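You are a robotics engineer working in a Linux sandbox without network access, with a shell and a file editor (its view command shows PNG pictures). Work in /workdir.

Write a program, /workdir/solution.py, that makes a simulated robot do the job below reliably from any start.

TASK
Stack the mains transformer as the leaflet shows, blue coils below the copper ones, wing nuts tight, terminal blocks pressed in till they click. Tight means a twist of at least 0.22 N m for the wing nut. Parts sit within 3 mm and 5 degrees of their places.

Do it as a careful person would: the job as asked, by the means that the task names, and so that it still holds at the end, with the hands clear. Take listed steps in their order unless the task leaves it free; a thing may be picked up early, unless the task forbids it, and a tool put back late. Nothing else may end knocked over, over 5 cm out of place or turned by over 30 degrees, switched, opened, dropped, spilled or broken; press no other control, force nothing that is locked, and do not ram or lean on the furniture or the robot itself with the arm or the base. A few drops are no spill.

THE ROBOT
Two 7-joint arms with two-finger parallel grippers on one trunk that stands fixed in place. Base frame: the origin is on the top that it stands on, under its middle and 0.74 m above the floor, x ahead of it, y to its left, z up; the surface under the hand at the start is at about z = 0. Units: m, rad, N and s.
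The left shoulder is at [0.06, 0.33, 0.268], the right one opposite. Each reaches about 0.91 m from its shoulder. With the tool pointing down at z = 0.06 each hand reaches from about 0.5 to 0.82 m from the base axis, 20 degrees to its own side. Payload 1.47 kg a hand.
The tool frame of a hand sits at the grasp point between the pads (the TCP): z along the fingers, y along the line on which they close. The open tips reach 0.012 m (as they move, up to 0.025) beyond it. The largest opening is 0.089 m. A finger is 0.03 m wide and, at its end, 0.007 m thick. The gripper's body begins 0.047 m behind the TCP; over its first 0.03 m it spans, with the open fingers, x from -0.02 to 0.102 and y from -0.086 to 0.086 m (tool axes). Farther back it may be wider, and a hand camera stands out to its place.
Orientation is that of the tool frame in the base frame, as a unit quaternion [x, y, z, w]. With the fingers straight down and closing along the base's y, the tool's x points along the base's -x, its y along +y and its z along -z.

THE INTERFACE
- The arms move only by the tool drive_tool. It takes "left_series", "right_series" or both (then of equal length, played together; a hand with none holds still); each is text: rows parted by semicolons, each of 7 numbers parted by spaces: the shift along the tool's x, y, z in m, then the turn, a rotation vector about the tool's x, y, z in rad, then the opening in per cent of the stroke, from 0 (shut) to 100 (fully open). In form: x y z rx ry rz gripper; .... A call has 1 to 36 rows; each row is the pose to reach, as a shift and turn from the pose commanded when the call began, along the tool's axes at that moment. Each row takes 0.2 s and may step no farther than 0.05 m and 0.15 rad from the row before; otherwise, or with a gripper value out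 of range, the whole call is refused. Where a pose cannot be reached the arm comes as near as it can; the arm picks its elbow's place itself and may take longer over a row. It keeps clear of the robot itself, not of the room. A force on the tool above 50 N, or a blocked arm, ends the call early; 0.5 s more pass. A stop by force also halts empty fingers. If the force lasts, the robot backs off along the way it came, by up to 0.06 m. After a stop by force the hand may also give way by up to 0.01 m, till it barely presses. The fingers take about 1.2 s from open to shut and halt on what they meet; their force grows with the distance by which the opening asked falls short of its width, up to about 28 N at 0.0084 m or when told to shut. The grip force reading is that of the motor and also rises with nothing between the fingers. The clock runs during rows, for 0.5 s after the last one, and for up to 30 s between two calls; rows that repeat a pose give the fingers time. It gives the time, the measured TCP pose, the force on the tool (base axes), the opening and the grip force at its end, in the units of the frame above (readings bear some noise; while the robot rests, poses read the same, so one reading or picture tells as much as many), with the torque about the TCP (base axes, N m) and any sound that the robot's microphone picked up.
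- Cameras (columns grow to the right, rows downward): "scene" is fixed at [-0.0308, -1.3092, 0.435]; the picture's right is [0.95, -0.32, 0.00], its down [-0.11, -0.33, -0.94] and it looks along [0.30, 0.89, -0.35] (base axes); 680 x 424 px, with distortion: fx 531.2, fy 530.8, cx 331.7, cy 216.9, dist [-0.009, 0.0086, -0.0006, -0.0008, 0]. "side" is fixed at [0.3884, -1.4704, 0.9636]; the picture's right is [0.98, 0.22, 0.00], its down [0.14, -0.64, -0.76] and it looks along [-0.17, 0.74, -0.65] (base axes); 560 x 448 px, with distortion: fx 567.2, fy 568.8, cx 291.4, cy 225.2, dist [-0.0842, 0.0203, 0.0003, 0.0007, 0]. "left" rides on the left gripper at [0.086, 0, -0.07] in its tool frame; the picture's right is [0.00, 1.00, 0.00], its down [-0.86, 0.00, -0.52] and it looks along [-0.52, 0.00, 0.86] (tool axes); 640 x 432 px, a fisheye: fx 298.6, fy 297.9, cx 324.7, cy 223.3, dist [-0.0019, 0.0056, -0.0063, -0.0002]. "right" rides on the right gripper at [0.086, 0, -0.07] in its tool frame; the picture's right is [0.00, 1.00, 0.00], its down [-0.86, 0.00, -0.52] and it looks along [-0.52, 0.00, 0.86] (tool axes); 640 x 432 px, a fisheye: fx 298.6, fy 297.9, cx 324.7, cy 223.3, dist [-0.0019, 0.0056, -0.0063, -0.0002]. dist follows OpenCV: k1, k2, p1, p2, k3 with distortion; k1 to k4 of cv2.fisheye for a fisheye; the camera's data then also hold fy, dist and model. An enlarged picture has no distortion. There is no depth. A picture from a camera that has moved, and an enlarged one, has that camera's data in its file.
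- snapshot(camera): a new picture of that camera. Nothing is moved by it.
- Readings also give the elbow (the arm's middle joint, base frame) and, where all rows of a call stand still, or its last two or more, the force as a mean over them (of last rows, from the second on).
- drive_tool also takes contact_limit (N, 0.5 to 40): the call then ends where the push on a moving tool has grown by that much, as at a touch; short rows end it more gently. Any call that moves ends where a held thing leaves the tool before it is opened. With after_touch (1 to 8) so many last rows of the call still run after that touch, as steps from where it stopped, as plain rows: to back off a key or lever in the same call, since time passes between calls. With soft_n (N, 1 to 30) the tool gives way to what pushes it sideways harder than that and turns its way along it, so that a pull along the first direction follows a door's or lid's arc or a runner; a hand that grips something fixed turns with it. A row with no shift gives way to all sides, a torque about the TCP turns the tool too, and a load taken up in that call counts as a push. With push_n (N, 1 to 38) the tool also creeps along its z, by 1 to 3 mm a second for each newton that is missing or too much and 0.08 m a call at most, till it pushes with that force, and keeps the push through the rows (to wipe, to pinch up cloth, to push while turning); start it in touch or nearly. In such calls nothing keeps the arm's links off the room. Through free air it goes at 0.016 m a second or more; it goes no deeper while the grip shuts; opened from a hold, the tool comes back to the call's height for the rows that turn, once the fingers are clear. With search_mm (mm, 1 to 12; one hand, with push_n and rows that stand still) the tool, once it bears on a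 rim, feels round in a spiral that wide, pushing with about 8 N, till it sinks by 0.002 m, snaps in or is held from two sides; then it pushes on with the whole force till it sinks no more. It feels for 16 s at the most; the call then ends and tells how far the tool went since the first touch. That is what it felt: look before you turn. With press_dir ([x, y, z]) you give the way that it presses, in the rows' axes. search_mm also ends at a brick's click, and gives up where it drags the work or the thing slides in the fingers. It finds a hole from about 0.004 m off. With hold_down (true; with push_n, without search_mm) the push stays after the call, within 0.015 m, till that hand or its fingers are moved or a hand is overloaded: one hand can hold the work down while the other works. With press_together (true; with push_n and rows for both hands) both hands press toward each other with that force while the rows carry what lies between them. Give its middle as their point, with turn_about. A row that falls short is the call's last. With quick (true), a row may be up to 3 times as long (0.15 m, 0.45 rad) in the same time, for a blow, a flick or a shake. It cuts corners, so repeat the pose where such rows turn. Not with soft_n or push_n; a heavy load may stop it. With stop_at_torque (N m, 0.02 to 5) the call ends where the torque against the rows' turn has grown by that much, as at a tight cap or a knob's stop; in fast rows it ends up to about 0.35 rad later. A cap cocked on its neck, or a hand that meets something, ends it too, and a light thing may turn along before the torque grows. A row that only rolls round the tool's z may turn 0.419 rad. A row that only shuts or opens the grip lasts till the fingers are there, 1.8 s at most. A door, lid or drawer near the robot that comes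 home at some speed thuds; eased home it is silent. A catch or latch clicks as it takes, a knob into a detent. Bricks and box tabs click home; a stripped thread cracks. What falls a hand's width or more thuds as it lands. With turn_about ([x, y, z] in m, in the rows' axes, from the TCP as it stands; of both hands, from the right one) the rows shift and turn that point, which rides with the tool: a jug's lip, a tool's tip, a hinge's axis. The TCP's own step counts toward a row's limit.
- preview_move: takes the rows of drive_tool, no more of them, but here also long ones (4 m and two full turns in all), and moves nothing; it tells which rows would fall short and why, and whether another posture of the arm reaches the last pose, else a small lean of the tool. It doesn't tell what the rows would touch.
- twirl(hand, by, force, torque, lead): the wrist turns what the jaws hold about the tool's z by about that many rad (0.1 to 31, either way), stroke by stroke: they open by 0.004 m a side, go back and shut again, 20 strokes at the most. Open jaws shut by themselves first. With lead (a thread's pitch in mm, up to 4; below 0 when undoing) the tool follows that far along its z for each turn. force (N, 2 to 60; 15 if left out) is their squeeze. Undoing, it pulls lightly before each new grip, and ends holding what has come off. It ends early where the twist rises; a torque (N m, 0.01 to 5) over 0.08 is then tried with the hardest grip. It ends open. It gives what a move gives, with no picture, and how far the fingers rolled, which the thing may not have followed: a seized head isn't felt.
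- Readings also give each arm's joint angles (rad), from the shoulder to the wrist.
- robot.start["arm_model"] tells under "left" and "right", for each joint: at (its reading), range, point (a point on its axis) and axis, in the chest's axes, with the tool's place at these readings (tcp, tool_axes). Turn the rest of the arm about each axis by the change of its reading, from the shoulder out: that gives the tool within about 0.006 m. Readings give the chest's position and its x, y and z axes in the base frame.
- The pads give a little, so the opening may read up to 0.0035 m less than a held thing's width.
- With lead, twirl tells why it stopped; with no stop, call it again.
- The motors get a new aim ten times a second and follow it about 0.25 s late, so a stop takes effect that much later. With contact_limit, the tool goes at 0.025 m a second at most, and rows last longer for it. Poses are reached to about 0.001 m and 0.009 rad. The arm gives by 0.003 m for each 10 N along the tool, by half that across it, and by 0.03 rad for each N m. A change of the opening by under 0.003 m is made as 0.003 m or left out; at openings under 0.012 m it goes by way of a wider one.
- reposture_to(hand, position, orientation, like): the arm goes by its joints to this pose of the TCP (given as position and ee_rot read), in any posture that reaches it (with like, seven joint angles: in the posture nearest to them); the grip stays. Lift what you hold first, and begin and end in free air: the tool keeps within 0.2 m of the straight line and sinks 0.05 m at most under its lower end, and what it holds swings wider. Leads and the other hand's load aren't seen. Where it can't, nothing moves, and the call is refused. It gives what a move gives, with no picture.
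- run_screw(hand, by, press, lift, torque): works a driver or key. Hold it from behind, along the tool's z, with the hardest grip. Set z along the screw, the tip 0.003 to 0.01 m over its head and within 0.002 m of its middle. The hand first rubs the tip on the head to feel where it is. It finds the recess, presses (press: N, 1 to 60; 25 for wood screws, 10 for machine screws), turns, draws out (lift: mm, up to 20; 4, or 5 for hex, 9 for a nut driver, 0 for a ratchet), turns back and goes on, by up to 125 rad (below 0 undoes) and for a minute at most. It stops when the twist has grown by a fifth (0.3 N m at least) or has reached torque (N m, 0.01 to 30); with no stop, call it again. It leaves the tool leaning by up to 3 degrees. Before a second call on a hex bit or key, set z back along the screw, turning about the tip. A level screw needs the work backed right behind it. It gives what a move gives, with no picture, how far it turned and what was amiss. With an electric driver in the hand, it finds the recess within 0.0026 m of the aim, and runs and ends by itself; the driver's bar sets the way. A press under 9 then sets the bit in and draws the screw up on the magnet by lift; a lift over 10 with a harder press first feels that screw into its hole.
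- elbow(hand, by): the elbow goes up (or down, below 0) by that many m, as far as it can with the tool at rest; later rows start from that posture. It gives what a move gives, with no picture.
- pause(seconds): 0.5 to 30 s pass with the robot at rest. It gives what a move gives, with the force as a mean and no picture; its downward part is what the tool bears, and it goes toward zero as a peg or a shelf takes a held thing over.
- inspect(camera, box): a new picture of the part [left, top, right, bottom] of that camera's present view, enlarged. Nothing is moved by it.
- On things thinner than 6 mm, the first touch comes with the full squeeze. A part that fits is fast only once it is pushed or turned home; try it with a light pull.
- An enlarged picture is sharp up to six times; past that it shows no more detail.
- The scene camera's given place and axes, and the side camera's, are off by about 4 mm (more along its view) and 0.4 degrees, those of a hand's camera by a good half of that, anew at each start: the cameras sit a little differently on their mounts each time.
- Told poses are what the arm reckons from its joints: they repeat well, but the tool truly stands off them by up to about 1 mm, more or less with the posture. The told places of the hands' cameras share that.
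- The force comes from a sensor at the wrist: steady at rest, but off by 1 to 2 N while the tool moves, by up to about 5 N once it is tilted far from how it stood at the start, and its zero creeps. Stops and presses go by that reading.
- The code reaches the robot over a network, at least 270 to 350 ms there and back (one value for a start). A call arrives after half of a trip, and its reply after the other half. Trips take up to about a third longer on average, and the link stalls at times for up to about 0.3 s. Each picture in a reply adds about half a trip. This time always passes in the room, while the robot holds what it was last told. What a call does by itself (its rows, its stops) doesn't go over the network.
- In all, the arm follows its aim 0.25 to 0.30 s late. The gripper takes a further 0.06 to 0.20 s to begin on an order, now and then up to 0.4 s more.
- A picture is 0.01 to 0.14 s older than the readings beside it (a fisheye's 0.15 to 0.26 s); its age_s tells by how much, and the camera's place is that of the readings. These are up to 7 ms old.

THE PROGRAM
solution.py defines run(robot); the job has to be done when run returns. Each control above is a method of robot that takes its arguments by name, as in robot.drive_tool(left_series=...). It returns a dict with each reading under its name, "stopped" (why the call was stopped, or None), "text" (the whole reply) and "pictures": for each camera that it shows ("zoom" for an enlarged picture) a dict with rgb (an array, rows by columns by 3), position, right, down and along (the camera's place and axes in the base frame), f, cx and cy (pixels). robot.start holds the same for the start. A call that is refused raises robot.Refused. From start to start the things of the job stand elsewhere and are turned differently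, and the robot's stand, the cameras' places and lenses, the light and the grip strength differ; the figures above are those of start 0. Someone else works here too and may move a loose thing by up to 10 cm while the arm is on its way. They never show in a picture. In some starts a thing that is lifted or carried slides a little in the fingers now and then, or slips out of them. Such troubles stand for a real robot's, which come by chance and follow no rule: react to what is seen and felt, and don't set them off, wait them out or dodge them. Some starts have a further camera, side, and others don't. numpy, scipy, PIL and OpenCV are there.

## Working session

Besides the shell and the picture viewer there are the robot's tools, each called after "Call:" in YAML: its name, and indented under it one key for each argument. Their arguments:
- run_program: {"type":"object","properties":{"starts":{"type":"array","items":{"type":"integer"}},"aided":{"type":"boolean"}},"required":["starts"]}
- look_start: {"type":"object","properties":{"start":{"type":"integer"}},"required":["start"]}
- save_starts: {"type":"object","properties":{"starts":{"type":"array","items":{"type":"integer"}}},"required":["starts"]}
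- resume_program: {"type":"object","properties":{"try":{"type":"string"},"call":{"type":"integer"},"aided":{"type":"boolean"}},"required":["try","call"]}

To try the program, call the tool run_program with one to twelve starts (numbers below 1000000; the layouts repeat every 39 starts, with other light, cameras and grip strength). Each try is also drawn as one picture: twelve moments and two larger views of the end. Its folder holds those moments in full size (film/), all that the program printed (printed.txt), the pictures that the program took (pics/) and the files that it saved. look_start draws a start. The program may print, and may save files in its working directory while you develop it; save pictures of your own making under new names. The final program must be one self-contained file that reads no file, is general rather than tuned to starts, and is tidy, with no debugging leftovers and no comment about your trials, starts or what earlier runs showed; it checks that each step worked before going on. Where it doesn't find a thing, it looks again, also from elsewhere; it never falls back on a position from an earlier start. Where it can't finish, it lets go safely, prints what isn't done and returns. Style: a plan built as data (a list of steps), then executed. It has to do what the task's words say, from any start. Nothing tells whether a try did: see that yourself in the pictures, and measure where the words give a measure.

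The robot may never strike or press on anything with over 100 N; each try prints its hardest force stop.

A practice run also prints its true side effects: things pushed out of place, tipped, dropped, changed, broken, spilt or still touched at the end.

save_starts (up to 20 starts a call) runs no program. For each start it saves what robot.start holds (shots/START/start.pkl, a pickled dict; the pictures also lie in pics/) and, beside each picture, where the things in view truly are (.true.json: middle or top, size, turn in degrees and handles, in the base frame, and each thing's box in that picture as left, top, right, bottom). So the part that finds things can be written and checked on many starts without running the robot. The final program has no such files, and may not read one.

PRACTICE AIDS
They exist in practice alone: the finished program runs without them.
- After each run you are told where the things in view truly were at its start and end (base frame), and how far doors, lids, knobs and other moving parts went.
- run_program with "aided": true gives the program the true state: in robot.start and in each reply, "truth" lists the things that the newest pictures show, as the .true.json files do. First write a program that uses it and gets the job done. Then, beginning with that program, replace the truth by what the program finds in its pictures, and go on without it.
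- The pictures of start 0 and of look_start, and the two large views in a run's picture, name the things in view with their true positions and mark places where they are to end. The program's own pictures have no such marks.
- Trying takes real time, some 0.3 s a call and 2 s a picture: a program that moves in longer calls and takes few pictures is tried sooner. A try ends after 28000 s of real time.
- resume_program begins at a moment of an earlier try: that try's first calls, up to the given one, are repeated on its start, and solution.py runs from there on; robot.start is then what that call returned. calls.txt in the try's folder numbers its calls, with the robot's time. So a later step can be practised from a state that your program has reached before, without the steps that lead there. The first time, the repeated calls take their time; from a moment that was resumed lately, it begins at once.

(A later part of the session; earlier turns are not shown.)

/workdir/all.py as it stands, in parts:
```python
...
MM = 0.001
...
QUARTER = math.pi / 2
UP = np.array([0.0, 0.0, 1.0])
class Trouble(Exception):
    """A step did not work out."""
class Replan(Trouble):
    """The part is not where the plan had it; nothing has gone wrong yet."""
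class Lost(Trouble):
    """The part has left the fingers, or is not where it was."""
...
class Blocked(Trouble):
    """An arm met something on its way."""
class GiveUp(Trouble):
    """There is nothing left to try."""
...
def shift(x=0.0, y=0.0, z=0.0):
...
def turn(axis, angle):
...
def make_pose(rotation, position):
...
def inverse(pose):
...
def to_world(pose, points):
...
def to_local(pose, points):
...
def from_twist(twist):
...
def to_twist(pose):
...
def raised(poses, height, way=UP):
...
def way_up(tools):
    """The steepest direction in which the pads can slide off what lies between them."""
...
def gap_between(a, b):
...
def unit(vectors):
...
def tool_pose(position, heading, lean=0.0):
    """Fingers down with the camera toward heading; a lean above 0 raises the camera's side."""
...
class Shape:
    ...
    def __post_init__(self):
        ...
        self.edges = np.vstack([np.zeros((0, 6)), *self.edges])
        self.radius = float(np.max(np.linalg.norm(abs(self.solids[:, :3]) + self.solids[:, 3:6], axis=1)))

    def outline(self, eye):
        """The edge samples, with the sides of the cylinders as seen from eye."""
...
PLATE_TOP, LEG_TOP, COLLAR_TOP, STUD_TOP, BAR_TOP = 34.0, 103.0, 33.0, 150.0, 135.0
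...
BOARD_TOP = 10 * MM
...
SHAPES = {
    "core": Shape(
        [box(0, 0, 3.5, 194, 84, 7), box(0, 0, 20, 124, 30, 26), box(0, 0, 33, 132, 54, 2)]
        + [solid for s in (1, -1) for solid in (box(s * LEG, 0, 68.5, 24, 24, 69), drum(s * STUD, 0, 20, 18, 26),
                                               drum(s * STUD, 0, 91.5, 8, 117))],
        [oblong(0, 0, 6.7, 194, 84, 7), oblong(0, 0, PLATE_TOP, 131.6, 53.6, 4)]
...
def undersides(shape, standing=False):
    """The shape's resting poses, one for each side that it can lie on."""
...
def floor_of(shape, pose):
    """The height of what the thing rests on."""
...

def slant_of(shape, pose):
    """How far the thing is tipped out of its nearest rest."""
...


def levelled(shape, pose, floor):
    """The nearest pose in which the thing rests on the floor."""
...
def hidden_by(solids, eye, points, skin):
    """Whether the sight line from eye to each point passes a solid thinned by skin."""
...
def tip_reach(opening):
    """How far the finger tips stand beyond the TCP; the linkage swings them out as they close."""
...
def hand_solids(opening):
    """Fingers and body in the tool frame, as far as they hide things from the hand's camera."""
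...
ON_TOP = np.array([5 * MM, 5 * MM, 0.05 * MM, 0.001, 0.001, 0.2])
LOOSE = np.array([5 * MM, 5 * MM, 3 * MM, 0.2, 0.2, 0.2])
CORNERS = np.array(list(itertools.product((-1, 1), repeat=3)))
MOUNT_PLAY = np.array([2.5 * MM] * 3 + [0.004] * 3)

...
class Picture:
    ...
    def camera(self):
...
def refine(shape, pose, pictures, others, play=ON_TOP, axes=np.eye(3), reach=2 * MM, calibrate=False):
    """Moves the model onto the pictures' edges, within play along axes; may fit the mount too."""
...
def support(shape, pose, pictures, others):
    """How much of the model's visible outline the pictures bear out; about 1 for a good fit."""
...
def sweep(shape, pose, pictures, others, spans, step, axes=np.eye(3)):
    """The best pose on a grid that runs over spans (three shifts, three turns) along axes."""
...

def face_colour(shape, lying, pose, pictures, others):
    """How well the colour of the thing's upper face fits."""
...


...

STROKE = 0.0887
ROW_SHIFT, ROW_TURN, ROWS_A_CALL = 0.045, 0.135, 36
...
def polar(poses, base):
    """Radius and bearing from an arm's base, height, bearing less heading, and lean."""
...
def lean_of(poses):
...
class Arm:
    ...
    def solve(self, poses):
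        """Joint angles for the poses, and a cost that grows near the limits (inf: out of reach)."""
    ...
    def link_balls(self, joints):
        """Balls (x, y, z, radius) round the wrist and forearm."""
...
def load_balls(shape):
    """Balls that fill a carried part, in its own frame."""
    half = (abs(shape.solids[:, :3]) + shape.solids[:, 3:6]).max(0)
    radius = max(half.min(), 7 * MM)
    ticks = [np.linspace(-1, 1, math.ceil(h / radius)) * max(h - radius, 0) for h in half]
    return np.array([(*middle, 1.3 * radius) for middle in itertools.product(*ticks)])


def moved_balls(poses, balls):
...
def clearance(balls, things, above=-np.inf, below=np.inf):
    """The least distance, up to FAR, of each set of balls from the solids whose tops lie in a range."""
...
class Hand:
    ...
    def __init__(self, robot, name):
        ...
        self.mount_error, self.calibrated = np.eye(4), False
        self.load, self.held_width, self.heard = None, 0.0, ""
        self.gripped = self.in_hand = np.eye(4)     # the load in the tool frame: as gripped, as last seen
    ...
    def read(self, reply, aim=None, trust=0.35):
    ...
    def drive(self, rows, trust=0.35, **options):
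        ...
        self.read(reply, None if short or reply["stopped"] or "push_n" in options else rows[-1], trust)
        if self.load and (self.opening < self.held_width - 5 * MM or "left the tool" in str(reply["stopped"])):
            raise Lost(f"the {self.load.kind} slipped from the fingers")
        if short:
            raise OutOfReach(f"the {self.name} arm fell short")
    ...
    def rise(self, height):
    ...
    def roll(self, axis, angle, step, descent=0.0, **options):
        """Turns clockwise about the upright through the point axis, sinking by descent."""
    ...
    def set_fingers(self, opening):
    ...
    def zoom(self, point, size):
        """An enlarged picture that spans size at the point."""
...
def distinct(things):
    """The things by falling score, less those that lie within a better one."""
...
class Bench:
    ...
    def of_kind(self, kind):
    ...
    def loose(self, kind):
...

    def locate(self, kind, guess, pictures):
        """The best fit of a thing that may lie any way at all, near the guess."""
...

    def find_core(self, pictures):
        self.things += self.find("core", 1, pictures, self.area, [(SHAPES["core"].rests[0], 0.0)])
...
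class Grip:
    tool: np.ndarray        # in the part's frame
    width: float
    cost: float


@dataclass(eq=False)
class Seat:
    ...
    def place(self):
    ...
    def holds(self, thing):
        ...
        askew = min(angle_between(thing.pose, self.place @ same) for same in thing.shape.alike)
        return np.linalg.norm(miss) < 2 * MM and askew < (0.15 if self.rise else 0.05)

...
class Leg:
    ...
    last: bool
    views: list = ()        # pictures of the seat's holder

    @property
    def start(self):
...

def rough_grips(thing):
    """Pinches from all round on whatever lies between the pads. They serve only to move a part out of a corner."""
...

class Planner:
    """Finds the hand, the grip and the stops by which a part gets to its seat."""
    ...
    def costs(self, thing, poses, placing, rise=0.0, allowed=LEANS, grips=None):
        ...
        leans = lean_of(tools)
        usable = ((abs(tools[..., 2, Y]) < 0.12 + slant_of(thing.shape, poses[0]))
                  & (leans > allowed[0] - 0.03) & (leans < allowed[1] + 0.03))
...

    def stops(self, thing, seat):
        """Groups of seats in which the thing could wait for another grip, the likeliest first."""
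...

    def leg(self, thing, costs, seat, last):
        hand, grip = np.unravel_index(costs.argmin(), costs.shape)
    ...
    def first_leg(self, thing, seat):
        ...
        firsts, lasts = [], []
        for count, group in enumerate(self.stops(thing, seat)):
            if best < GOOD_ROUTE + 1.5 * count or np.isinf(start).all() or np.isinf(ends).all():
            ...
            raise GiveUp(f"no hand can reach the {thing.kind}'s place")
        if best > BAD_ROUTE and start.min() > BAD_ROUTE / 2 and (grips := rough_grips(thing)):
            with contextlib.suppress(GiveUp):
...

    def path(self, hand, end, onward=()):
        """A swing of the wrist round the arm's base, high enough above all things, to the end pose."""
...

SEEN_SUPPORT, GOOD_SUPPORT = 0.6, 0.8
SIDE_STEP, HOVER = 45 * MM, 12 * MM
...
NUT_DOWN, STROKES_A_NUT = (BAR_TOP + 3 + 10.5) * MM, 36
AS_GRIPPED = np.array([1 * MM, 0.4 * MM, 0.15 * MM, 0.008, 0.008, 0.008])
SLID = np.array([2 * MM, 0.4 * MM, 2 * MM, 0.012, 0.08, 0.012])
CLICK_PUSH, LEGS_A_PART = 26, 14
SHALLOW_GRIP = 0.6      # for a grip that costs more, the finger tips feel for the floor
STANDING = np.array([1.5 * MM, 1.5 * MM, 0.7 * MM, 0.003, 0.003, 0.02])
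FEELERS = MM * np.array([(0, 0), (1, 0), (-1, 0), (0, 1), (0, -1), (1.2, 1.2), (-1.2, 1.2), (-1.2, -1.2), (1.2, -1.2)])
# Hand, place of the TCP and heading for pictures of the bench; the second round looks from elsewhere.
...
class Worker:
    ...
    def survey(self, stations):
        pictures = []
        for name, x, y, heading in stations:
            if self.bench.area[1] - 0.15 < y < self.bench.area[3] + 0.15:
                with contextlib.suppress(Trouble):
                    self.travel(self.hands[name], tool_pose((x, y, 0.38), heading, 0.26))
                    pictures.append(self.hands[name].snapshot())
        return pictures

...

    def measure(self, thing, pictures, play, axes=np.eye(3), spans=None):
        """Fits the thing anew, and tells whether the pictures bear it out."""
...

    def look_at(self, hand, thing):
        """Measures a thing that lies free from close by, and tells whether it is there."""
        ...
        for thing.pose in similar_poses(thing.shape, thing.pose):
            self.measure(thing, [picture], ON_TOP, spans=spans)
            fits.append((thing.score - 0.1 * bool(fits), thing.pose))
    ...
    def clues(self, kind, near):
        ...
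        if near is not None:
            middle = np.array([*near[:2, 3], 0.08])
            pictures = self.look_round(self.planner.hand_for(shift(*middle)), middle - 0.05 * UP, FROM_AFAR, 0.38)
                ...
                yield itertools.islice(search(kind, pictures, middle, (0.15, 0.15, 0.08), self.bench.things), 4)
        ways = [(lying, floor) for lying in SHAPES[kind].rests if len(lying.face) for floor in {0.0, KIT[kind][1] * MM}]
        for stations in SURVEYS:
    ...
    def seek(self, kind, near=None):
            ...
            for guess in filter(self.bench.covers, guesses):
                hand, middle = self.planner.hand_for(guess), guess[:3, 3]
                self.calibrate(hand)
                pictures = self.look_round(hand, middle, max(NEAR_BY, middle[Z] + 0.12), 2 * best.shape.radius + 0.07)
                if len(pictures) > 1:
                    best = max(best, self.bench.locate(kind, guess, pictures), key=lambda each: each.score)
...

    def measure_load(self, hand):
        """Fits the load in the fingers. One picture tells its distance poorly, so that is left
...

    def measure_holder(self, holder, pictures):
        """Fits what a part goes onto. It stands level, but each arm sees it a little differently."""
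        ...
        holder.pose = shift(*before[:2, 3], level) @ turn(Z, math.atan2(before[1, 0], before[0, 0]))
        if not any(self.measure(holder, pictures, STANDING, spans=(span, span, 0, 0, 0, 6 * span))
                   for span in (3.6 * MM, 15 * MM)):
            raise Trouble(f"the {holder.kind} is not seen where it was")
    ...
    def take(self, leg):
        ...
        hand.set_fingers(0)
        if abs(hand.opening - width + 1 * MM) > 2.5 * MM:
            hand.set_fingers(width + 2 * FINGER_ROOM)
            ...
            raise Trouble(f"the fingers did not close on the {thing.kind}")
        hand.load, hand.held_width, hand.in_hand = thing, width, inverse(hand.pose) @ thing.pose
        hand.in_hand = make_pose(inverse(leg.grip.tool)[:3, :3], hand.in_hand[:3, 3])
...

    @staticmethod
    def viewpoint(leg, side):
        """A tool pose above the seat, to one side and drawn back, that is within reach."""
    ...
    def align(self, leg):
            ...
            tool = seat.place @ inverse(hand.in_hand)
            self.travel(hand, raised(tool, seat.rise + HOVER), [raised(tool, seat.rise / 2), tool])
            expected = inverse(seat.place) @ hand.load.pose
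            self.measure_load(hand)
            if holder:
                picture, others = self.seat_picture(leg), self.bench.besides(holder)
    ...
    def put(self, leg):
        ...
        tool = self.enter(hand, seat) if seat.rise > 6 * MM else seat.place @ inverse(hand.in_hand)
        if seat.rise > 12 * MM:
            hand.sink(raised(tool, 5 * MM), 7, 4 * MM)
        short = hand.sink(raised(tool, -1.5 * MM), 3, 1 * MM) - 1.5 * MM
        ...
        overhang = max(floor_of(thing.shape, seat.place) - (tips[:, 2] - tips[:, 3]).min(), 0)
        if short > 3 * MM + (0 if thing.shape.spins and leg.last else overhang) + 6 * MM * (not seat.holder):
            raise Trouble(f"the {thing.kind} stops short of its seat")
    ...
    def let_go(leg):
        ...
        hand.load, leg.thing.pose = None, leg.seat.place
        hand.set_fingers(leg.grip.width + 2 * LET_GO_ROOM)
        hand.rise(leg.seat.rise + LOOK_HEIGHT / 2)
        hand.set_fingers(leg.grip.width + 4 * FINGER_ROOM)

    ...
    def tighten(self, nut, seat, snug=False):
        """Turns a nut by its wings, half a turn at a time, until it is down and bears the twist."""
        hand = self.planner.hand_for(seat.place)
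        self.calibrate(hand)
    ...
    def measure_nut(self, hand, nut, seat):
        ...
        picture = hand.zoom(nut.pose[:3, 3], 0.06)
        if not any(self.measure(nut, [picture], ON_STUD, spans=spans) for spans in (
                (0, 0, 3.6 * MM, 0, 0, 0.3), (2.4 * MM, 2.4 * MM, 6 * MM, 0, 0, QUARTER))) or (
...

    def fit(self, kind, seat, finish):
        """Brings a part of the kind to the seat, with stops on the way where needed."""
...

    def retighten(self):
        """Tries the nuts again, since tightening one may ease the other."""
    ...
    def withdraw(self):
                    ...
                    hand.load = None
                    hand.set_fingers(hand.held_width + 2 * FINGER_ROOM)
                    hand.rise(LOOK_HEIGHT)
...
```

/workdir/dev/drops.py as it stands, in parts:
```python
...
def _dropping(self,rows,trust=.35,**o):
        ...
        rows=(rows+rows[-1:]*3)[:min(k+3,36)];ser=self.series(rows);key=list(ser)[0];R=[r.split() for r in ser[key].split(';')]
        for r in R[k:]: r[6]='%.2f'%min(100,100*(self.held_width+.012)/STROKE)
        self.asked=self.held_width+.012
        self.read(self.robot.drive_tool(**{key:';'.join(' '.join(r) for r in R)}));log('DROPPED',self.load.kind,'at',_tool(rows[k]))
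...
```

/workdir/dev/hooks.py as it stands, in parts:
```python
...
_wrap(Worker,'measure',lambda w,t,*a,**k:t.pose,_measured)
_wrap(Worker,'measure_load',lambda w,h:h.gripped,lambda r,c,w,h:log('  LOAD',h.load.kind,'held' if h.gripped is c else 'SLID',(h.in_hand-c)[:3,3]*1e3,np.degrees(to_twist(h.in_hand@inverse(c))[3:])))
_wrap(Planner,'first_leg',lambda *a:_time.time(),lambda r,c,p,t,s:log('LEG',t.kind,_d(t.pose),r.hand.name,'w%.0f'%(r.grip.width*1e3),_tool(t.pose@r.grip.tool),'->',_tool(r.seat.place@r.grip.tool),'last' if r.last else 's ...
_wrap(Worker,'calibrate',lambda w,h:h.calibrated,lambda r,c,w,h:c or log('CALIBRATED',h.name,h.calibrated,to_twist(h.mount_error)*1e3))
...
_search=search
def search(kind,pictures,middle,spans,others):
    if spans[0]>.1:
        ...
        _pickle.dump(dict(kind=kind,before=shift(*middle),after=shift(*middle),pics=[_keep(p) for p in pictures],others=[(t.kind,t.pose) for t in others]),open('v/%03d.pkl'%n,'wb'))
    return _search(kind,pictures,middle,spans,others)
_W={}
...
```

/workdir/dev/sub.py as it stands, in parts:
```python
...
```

```bash
cd /workdir/dev; python3 - <<'E'
from sub import *
# ---- shapes
sub('b','''        self.radius = float(np.max(np.linalg.norm(abs(self.solids[:, :3]) + self.solids[:, 3:6], axis=1)))
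''','''        corners = abs(self.solids[:, :3]) + self.solids[:, 3:6]
        self.half_sizes, self.radius = corners.max(0), float(np.linalg.norm(corners, axis=1).max())
''')
sub('b','''def slant_of(shape, pose):''','''def lowest_of(shape, pose):
    return to_world(pose, shape.outline(np.ones(3))[:, :3])[:, Z].min()


def slant_of(shape, pose):''')
# ---- vision
sub('c','''MOUNT_PLAY = np''','''AS_GRIPPED = np.array([1 * MM, 0.4 * MM, 0.15 * MM, 0.008, 0.008, 0.008])
# How a load may have moved between the pads, the likeliest first: the spans to sweep, and the play then left.
SLIDES = [((0, 0, 12 * MM, 0, 0, 0), (0.3 * MM, 0.4 * MM, 2 * MM, 0.008, 0.008, 0.008)),
          ((9 * MM, 0, 12 * MM, 0, 0, 0), (2 * MM, 0.4 * MM, 2 * MM, 0.008, 0.008, 0.008)),
          ((12 * MM, 0, 12 * MM, 0, 0.36, 0), (2 * MM, 0.4 * MM, 2 * MM, 0.012, 0.08, 0.012))]
MOUNT_PLAY = np''')
sub('c','''def face_colour(shape''','''def axes_along(closing, way):
    """Axes with z along way, and y as near to the closing axis as can be."""
    across = unit(np.cross(closing, way))
    return np.stack([across, np.cross(way, across), way], 1)


def fit_load(shape, gripped, picture, others):
    """The pose of a part between the fingers, its support, and whether it has slid. One picture tells
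    its distance poorly, so that is left as it was gripped unless a slide fits plainly better."""
    closing, sight = picture.tool[:3, Y], unit(gripped[:3, 3] - picture.camera[:3, 3])
    held = refine(shape, gripped, [picture], others, AS_GRIPPED, axes_along(closing, sight), reach=1.5 * MM)
    best, axes = (held, support(shape, held, [picture], others), False), axes_along(closing, way_up(picture.tool))
    for spans, play in SLIDES:
        if best[1] < 0.95:
            pose = sweep(shape, gripped, [picture], others, spans, 1.1 * MM, axes)
            pose = refine(shape, pose, [picture], others, np.array(play), axes, reach=1.5 * MM)
            score = support(shape, pose, [picture], others)
            best = (pose, score, True) if score > best[1] + 0.13 else best
    return best


def face_colour(shape''')
# ---- arm
sub('d','''    half = (abs(shape.solids[:, :3]) + shape.solids[:, 3:6]).max(0)
    radius = max(half.min(), 7 * MM)
    ticks = [np.linspace(-1, 1, math.ceil(h / radius)) * max(h - radius, 0) for h in half]''','''    radius = max(shape.half_sizes.min(), 7 * MM)
    ticks = [np.linspace(-1, 1, math.ceil(half / radius)) * max(half - radius, 0) for half in shape.half_sizes]''')
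sub('d','STROKE = 0.0887','STROKE, EMPTY = 0.0887, 1.2 * MM')
sub('d','''        self.load, self.held_width, self.heard = None, 0.0, ""''','''        self.load, self.heard = None, ""''')
sub('d','''        if self.load and (self.opening < self.held_width - 5 * MM or "left the tool" in str(reply["stopped"])):
            raise Lost(f"the {self.load.kind} slipped from the fingers")
''','''        if self.load and self.opening < EMPTY:
            raise Lost(f"the {self.load.kind} slipped from the fingers")
        if self.load and "left the tool" in str(reply["stopped"]):
            for _ in range(2):
                self.set_fingers(0)
            raise Blocked(f"the {self.load.kind} has shifted in the fingers")
''')
# ---- bench
cut('e','    def locate(self','    def find_core','''    def guesses(self, kind, near, pictures):
        """Poses into which a thing may have fallen or been moved from the pose near, the likeliest first."""
        middle = np.array([*near[:2, 3], 0.08])
        found = itertools.islice(search(kind, pictures, middle, (0.15, 0.15, 0.08), self.things, 1.5), 8)
        things = [self.weighed(kind, pose, pictures, LOOSE) for pose in found]
        below = max((self.weighed(kind, raised(near, -drop), pictures, LOOSE)
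                     for drop in np.arange(0, max(near[2, 3], MM), 6 * MM)), key=lambda each: each.score)
        for thing in (below, *things[:1]):
            thing.score += 0.25
        return [thing.pose for thing in distinct([below, *things])[:4]]

    def locate(self, kind, guess, pictures):
        """The best fit of a thing that may lie any way at all, near the guess."""
        def best_of(poses):
            return max((self.weighed(kind, pose, pictures, LOOSE) for pose in poses), key=lambda each: each.score)

        shape = SHAPES[kind]
        thing = best_of([guess, *itertools.islice(search(kind, pictures, guess[:3, 3], [24 * MM] * 3, self.things), 4)])
        levers = np.r_[1, 1, 1, np.hypot(np.roll(shape.half_sizes, 1), np.roll(shape.half_sizes, 2))]
        for nudge in np.random.default_rng(0).normal(size=(40, 6)) * 3 * MM / levers:
            if thing.score < 0.9:
                thing = max(thing, best_of([thing.pose @ from_twist(nudge)]), key=lambda each: each.score)
        thing = best_of([thing.pose @ other for other in (np.eye(4), *shape.similar)])
        floor = floor_of(shape, thing.pose)
        flat = self.weighed(kind, levelled(shape, thing.pose, floor), pictures, ON_TOP)
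        if flat.score < thing.score - 0.04:
            return thing
        known = self.floor_under(flat.pose[:3, 3])
        return replace(flat, pose=levelled(shape, flat.pose, known if abs(floor - known) < 3 * MM else floor))

''')
# ---- planner
sub('f','''    width: float
    cost: float
''','''    width: float
    cost: float
    rough: bool = False     # whether the part may well shift as the fingers close
''')
sub('f','''        return np.linalg.norm(miss) < 2 * MM and''','''        return np.linalg.norm(miss * (1, 1, 0.7)) < 2 * MM and''')
sub('f','''    views: list = ()        # pictures of the seat's holder
''','''    views: list = ()        # pictures of the seat's holder
    taken_at: np.ndarray = None
''')
cut('f','def rough_grips','class Planner','''def rough_grips(thing, shallow):
    """Pinches from all round on whatever lies between the pads, with the tips that far above the part's
    lowest point. They serve only to move it out of a corner."""
    grips = []
    points = to_world(thing.pose, thing.shape.outline(np.ones(3))[:, :3])
    depth = thing.pose[2, 3] - points[:, Z].min() - shallow
    for heading, lean in itertools.product(np.arange(24) * math.pi / 12, np.radians(np.arange(-30, 61, 15))):
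        frame = tool_pose(thing.pose[:3, 3], heading, lean)
        local = to_local(frame, points)
        local = local[np.linalg.norm(local, axis=1) < 0.06]
        tip, cover = best_cover(local, [(-frame[2, :3:2], depth)])
        if cover > 0.08:
            across = local[(abs(local[:, X] - tip[0]) < PAD_HALF_WIDTH) & (local[:, Z] < tip[1] + 2 * MM), Y]
            width = 2 * MM * math.ceil(np.ptp(across) / (2 * MM))
            tool = inverse(thing.pose) @ frame @ shift(tip[0], (across.min() + across.max()) / 2, tip[1] - tip_reach(width))
            if width < STROKE - 2 * FINGER_ROOM and spares(thing.kind, tool, width):
                grips.append(Grip(tool, width, 2.5 * (1 - cover), True))
    return grips


''')
cut('f','    def stops(self','    def leg(self','''    def stops(self, thing, seat, sides):
        """Groups of seats in which the thing could wait for another grip, the likeliest first."""
        groups = []
        for board in self.bench.of_kind("board") if thing.kind == "terminal" else []:
            for side in (1, -1):
                slot = shift(0, side * 35 * MM, BOARD_TOP + 8 * MM)
                if clearance(np.r_[(board.pose @ slot)[:3, 3], 0.02][None], self.bench.besides(board, thing)) > 0:
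                    groups.append([Seat(slot @ turn(Z, angle), board, 7 * MM) for angle in (0, math.pi)])
        halfway = (thing.pose[:2, 3] + 2 * seat.place[:2, 3]) / 3
        for spot in itertools.islice(self.bench.free_spots(thing, halfway), 12):
            groups.append([Seat(spot @ turn(Z, k * math.pi / 6) @ side) for side in sides for k in range(12)])
        return sorted(groups, key=lambda group: sum(gap_between(group[0].place, tool) < 0.08 for _, tool in self.failed))

''')
sub('f','enumerate(self.stops(thing, seat)):','enumerate(self.stops(thing, seat, undersides(thing.shape, True))):')
cut('f','        if best > BAD_ROUTE and start.min()','    def path(self','''        with contextlib.suppress(Lost):
            if best > BAD_ROUTE and (start.min() > BAD_ROUTE / 2 or np.isinf(best)):
                return self.out_of_corner(thing, seat)
        if np.isinf(best):
            raise Lost(f"no hand can take the {thing.kind} as it seems to lie")
        return leg

    def out_of_corner(self, thing, seat):
        """A leg that moves the thing to a free spot with any grip that gets at it."""
        height = 2 * (thing.pose[2, 3] - lowest_of(thing.shape, thing.pose))
        options = [(grips, self.costs(thing, [thing.pose], False, grips=grips)[0])
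                   for grips in (grips_of(thing.kind), *(rough_grips(thing, TIP_CLEAR + share * height)
                                                         for share in (0, 0.3, 0.55))) if grips]
        for grips, start in sorted(options, key=lambda option: option[1].min() + 2 * option[0][0].rough):
            with contextlib.suppress(GiveUp):
                return self.to_stop(thing, thing.pose, seat, grips, start)
        raise Lost(f"no hand gets at the {thing.kind}")

    def to_stop(self, thing, taken_at, seat, grips, start):
        """A leg that just sets the thing down elsewhere; start has the costs by hand and grip of holding it."""
        as_taken = make_pose(taken_at[:3, :3], (0, 0, taken_at[2, 3] - lowest_of(thing.shape, taken_at)))
        sides = [*undersides(thing.shape, True) * (not grips[0].rough), as_taken]
        for group in self.stops(thing, seat, sides) if np.isfinite(start).any() else []:
            costs = start + self.costs(thing, [stop.place for stop in group], True, group[0].rise, grips=grips)
            if np.isfinite(costs.min()):
                stop, hand, grip = np.unravel_index(costs.argmin(), costs.shape)
                return Leg(thing, self.hands[hand], grips[grip], group[stop], False, taken_at=taken_at)
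        raise GiveUp(f"there is no way to set the {thing.kind} down elsewhere")

    def way_out(self, leg):
        """A leg that sets the hand's load down with the grip that it has."""
        start = np.array([[0 if hand is leg.hand else np.inf] for hand in self.hands])
        return self.to_stop(leg.thing, leg.taken_at, leg.seat, [leg.grip], start)

    def hands_for(self, place):
        """The hands, first the one that is more at ease pointing straight down on the place."""
        def cost(hand):
            radius, bearing = polar(place, hand.arm.base)[:2]
            tools = np.array([raised(tool_pose(place[:3, 3], bearing), height) for height in (0.02, 0.07)])
            return min(hand.arm.solve(tools)[1].sum(), 9 + radius) - 0.5 * hand.calibrated
        return sorted(self.hands, key=cost)

    def are_free(self, hand, poses):
        """For each pose, whether the hand can be there, clear of all things."""
        joints, costs = hand.arm.solve(poses)
        balls = np.hstack([moved_balls(poses, hand.balls()), hand.arm.link_balls(joints)])
        return np.isfinite(costs) & (clearance(balls, self.bench.obstacles(hand, hand.load)) > 2 * MM)

''')
sub('f','''        usable = ((abs(tools[..., 2, Y]) < 0.12 + slant_of(thing.shape, poses[0]))''','''        usable = ((abs(tools[..., 2, Y]) < 0.12 + slant_of(thing.shape, poses[-1]))''')
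# ---- worker
sub('g','''AS_GRIPPED = np.array([1 * MM, 0.4 * MM, 0.15 * MM, 0.008, 0.008, 0.008])
SLID = np.array([2 * MM, 0.4 * MM, 2 * MM, 0.012, 0.08, 0.012])
''','')
sub('g','SEEN_SUPPORT, GOOD_SUPPORT = 0.6, 0.8','KNOWN_SUPPORT, SEEN_SUPPORT, GOOD_SUPPORT = 0.45, 0.6, 0.8')
sub('g','''        pictures = []
        for pose in poses[np.isfinite(hand.arm.solve(poses)[1])]:
            with contextlib.suppress(Trouble):
                self.travel(hand, pose)
                pictures.append(hand.zoom(point, size))
        return pictures
''','''        pictures, hand.asked = [], STROKE
        for pose in poses[self.planner.are_free(hand, poses)]:
            with contextlib.suppress(Trouble):
                self.travel(hand, pose)
                pictures.append(hand.zoom(point, size))
        return pictures

    def look_about(self, point, height, size):
        """Such pictures by the hand that is at ease there, and by the other one if that gets too few."""
        pictures = []
        for hand in self.planner.hands_for(shift(*point)):
            if len(pictures) < 3:
                self.calibrate(hand)
                pictures += self.look_round(hand, point, height, size)
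        return pictures
''')
cut('g','    def measure(self','    def look_at','''    def measure(self, thing, pictures, play, spans, least=SEEN_SUPPORT):
        """Fits the thing anew, and tells whether the pictures bear it out."""
        shape, others = thing.shape, self.bench.besides(thing)
        starts = [thing.pose, sweep(shape, thing.pose, pictures, others, spans, 1.2 * MM)]
        poses = [refine(shape, start, pictures, others, play, reach=1.5 * MM) for start in starts]
        scores = [support(shape, pose, pictures, others) for pose in poses]
        best = int(scores[1] > scores[0] + 0.02)
        thing.score = scores[best]
        if thing.score > least:
            thing.pose = poses[best]
        return thing.score > least

''')
sub('g','ON_TOP, spans=spans)','ON_TOP, spans)')
sub('g','ON_STUD, spans=spans)','ON_STUD, spans)')
cut('g','''            middle = np.array([*near[:2, 3], 0.08])''','''        ways = [(lying''','''            pictures = self.look_about(np.array([*near[:2, 3], 0.03]), FROM_AFAR, 0.38)
            if len(pictures) > 1:
                yield self.bench.guesses(kind, near, pictures)
''')
sub('g','''                hand, middle = self.planner.hand_for(guess), guess[:3, 3]
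                self.calibrate(hand)
                pictures = self.look_round(hand, middle, max(NEAR_BY, middle[Z] + 0.12), 2 * best.shape.radius + 0.07)
''','''                pictures = self.look_about(guess[:3, 3], max(NEAR_BY, guess[2, 3] + 0.12), 2 * best.shape.radius + 0.07)
''')
cut('g','    def measure_load','    def measure_holder','''    def find_again(self, thing):
        self.bench.things.remove(thing)
        return self.seek(thing.kind, thing.pose)

    def measure_load(self, hand):
        """Fits the load in the fingers, and tells whether it is seen there."""
        thing, gripped = hand.load, hand.pose @ hand.gripped
        picture = hand.zoom(gripped[:3, 3], 2 * thing.shape.radius + 0.02)
        pose, score, slid = fit_load(thing.shape, gripped, picture, self.bench.besides(thing))
        if score > SEEN_SUPPORT:
            thing.pose, hand.in_hand = pose, inverse(hand.pose) @ pose
            hand.gripped = hand.in_hand if slid else hand.gripped
        return score > SEEN_SUPPORT

''')
sub('g','''        if not any(self.measure(holder, pictures, STANDING, spans=(span, span, 0, 0, 0, 6 * span))
                   for span in (3.6 * MM, 15 * MM)):''','''        if not any(self.measure(holder, pictures, STANDING, (span, span, 0, 0, 0, 6 * span), least)
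                   for span, least in ((3.6 * MM, SEEN_SUPPORT), (15 * MM, KNOWN_SUPPORT))):''')
sub('g','''        if abs(hand.opening - width + 1 * MM) > 2.5 * MM:''','''        if hand.opening < EMPTY or abs(hand.opening - width + 1 * MM) > 2.5 * MM and not leg.grip.rough:''')
sub('g','''        hand.load, hand.held_width, hand.in_hand = thing, width, inverse(hand.pose) @ thing.pose''','''        hand.load, leg.taken_at, hand.in_hand = thing, thing.pose, inverse(hand.pose) @ thing.pose''')
cut('g','''    @staticmethod
    def viewpoint''','''    @staticmethod
    def seat_picture''','''    def viewpoint(self, leg, side):
        """A tool pose above the seat, to one side and drawn back, from which the camera sees the holder."""
        seat, hand, poses = leg.seat, leg.hand, []
        height = max(seat.rise + LOOK_HEIGHT / 2, STUD_TOP * MM + 0.03 - seat.place[2, 3])
        above = raised(leg.end, max(height * (seat.holder.kind != "board"), 0.045))
        ahead, across = unit(np.cross(above[:3, Y], -UP)), above[:3, Y]
        for tool in (above @ turn(Y, -share * lean_of(above)) for share in (0, 0.35, 0.7, 1)):
            back = 0.03 + 0.11 * max(math.sin(lean_of(tool)), 0) ** 2
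            poses += [shift(*(side * share * SIDE_STEP * across - (back - less) * ahead)) @ tool
                      for less in (0, 0.03, -0.03, 0.06) for share in (1, 0.5)]
        foot = seat.place[:3, 3] * (1, 1, 0)
        eye = hand.lens.told_mount[:3, 3]
        in_sight = ~hidden_by(hand_solids(STROKE)[:1], eye, np.array([to_local(pose, foot) for pose in poses]), -8 * MM)
        return poses[np.argmax(self.planner.are_free(hand, np.array(poses)) * (1 + in_sight))]

''')
sub('g','''            self.travel(hand, raised(tool, seat.rise + HOVER), [raised(tool, seat.rise / 2), tool])
            expected = inverse(seat.place) @ hand.load.pose
            self.measure_load(hand)
''','''            self.travel(hand, raised(tool, seat.rise + HOVER * (1 if holder else 3)), [raised(tool, seat.rise / 2), tool])
            expected = inverse(seat.place) @ hand.load.pose
            if not self.measure_load(hand) and holder:
                raise Trouble(f"the {hand.load.kind} is not seen in the fingers")
''')
sub('g','''        if seat.rise > 12 * MM:
            hand.sink''','''        if seat.rise > 12 * MM or not seat.holder:
            hand.sink''')
sub('g','''        if short > 3 * MM + (0 if thing.shape.spins and leg.last else overhang) + 6 * MM * (not seat.holder):''','''        if seat.holder and short > 3 * MM + overhang * (not thing.shape.spins):''')
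sub('g','''        hand.set_fingers(leg.grip.width + 2 * LET_GO_ROOM)
        hand.rise(leg.seat.rise + LOOK_HEIGHT / 2)
        hand.set_fingers(leg.grip.width + 4 * FINGER_ROOM)''','''        width = max(leg.grip.width, hand.opening)
        hand.set_fingers(width + 2 * LET_GO_ROOM)
        hand.rise(leg.seat.rise + LOOK_HEIGHT / 2)
        hand.set_fingers(width + 4 * FINGER_ROOM)''')
sub('g','hand = self.planner.hand_for(seat.place)','hand = self.planner.hands_for(seat.place)[0]')
sub('g','''            self.measure_load(hand)
            if np.linalg.norm((thing.pose - seat.place)[:3, 3]) > 3.5 * MM:''','''            if not self.measure_load(hand) or np.linalg.norm((thing.pose - seat.place)[:3, 3]) > 3.5 * MM:''')
cut('g','    def fit(self','    def retighten','''    def put_right(self, views):
        """Looks at the parts that merely stand on the stack, and puts back one that has been nudged."""
        for thing, seat in list(self.bench.fitted.items()):
            if not seat.rise:
                seen = self.measure(thing, views, STANDING, (7 * MM, 7 * MM, 0, 0, 0, 0.15))
                if not (seen and seat.holds(thing)):
                    del self.bench.fitted[thing]
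                    if not seen:
                        self.find_again(thing)
                    self.fit(thing.kind, seat, Worker.put)
                    raise Replan(f"the {thing.kind} had to be put right")

    def fit(self, kind, seat, finish):
        """Brings a part of the kind to the seat, with stops on the way where needed."""
        bench = self.bench
        thing = min(bench.loose(kind) or [self.seek(kind)], key=lambda each: gap_between(each.pose, seat.place))
        for _ in range(LEGS_A_PART):
            if finish is Worker.put and seat.holds(thing):
                break
            try:
                leg = self.planner.first_leg(thing, seat)
                target = leg.end
                self.calibrate(leg.hand)
                self.view_holder(leg)
                if leg.last and kind == "bar":
                    self.put_right(leg.views)
                target = leg.start
                self.take(leg)
                if self.deliver(leg, finish):
                    break
            except Lost as trouble:
                print(f"{trouble}; looking for it")
                for hand in self.hands.values():
                    hand.load = None
                thing = self.find_again(thing)
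            except Trouble as trouble:
                if isinstance(trouble, GiveUp) or leg.hand.load:
                    raise
                if not isinstance(trouble, Replan):
                    self.planner.failed.append((leg.hand, target))
                print(f"{trouble}; trying again")
        else:
            raise GiveUp(f"the {kind} did not get to its place")
        bench.fitted[thing] = seat

''')
sub('g','hand.set_fingers(hand.held_width + 2 * FINGER_ROOM)','hand.set_fingers(hand.opening + 2 * FINGER_ROOM)')
# ---- hooks
H='/workdir/dev/hooks.py'
cut(H,"_wrap(Worker,'measure_load'","_wrap(Planner,'first_leg',lambda *a","""_fit_load=fit_load
def fit_load(shape,gripped,picture,others):
    pose,score,slid=r=_fit_load(shape,gripped,picture,others);_ST['n']+=1;n=_ST['n'];kind=picture.hand.load.kind;t=picture.tool
    log('  LOAD#%d'%n,kind,'SLID' if slid else 'held','s%.2f'%score,(pose-gripped)[:3,3]@t[:3,:3]*1e3,np.degrees(to_twist(inverse(t)@pose@inverse(gripped)@t)[3:]))
    _pickle.dump(dict(kind=kind,before=gripped,after=pose,pics=[_keep(picture)],others=[(t.kind,t.pose) for t in others]),open('v/%03d.pkl'%n,'wb'))
    return r
""")
sub(H,'def search(kind,pictures,middle,spans,others):','def search(kind,pictures,middle,spans,others,*a):')
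sub(H,'return _search(kind,pictures,middle,spans,others)','return _search(kind,pictures,middle,spans,others,*a)')
sub('/workdir/dev/drops.py','self.held_width+.012)/STROKE)','self.opening+.012)/STROKE)')
sub('/workdir/dev/drops.py','self.asked=self.held_width+.012','self.asked=self.opening+.012')
E
grep -n 'held_width\|hand_for(' ../src/*.py; cat > t30.py <<'E'
exec(open('/workdir/dev/pl.py').read())
def go(d,call,kind,near,x,z,rise,leans=LEANS):
    p,st=planner(d,call);core=p.bench.of_kind('core')[0]
    t=min(p.bench.loose(kind),key=lambda t:np.hypot(*(t.pose[:2,3]-near)));t0=time.time()
    try:
        l=p.first_leg(t,Seat(shift(x*MM,0,z*MM),core,rise*MM,leans));print(d,kind,desc(t.pose),l.hand.name,tl(l.start),tl(l.end),l.last,l.grip.width,l.grip.rough,'%.1f'%l.grip.cost,'%.0fs'%(time.time()-t0))
    except Trouble as e: print(d,kind,e,'%.0fs'%(time.time()-t0))
go('037_start13',554,'sleeve',(.473,.071),81,80,117)
go('037_start15',532,'nut',(.205,-.38),81,156.3,4.2,(LEANS[0],QUARTER))
go('037_start15',532,'nut',(.227,-.28),81,156.3,4.2,(LEANS[0],QUARTER))
go('037_start4',None,'copper coil',(.079,-.228),38,88,29)
E
python3 t30.py
```

```text
037_start13 sleeve 473.1 70.9 8.2 yaw 135.9 right (446.0 42.9 28.0 h46 l-0) (412.8 9.6 26.8 h46 l-0) False 0.015 False 0.0 13s
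037_start15 nut 205.0 -379.3 8.0 yaw 46.2 right (209.5 -381.8 30.1 h-0 l-30) (144.3 -192.3 30.2 h60 l-30) False 0.032 True 1.6 7s
037_start15 nut 227.4 -287.1 8.0 yaw -74.9 left (232.0 -285.9 38.0 h15 l-15) (144.6 -193.7 38.1 h15 l-15) False 0.022 True 2.3 5s
037_start4 copper coil 76.7 -238.9 13.9 yaw -28.9 right (83.3 -219.8 36.8 h75 l-30) (175.3 159.9 36.9 h45 l-30) False 0.056 True 1.9 7s
```

```bash
cd /workdir; ls; wc -l src/*.py; cat build.py
```

```text
all.py
build.py
dev
mont.py
pics
runs
shots
solution.py
src
src_034
src_037
start0
   131 src/a_geometry.py
   323 src/b_shapes.py
   444 src/c_vision.py
   289 src/d_arm.py
   171 src/e_bench.py
   286 src/f_planner.py
   508 src/g_worker.py
    48 src/h_plan.py
  2200 total
import glob,sys,base64,pickle
# build.py [hooks] [other dev files] [RUN:CALL]  -- RUN:CALL embeds runs/RUN/v/stateCALL.pkl for resume_program
src=''.join(open(f).read() for f in sorted(glob.glob('/workdir/src/*.py')))
for extra in sys.argv[1:]:
    if ':' in extra:
        run,call=extra.split(':')[:2]; f=glob.glob(f'/workdir/runs/{run}*/v/state{int(call):04d}.pkl')[0]; raw=open(f,'rb').read()
        step=sum(bool(t[2]) for t in pickle.loads(raw)['things']) if extra.count(':')==1 else int(extra.split(':')[2])
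        src+=f'\n_RESUME=({base64.b64encode(raw)!r},{step},{int(call)})\n'; print('resume',f,'at step',step)
    else: src+='\n\n'+open(f'/workdir/dev/{extra}.py').read()
compile(src,'solution.py','exec');open('/workdir/solution.py','w').write(src);print(len(src.splitlines()),'lines')
```

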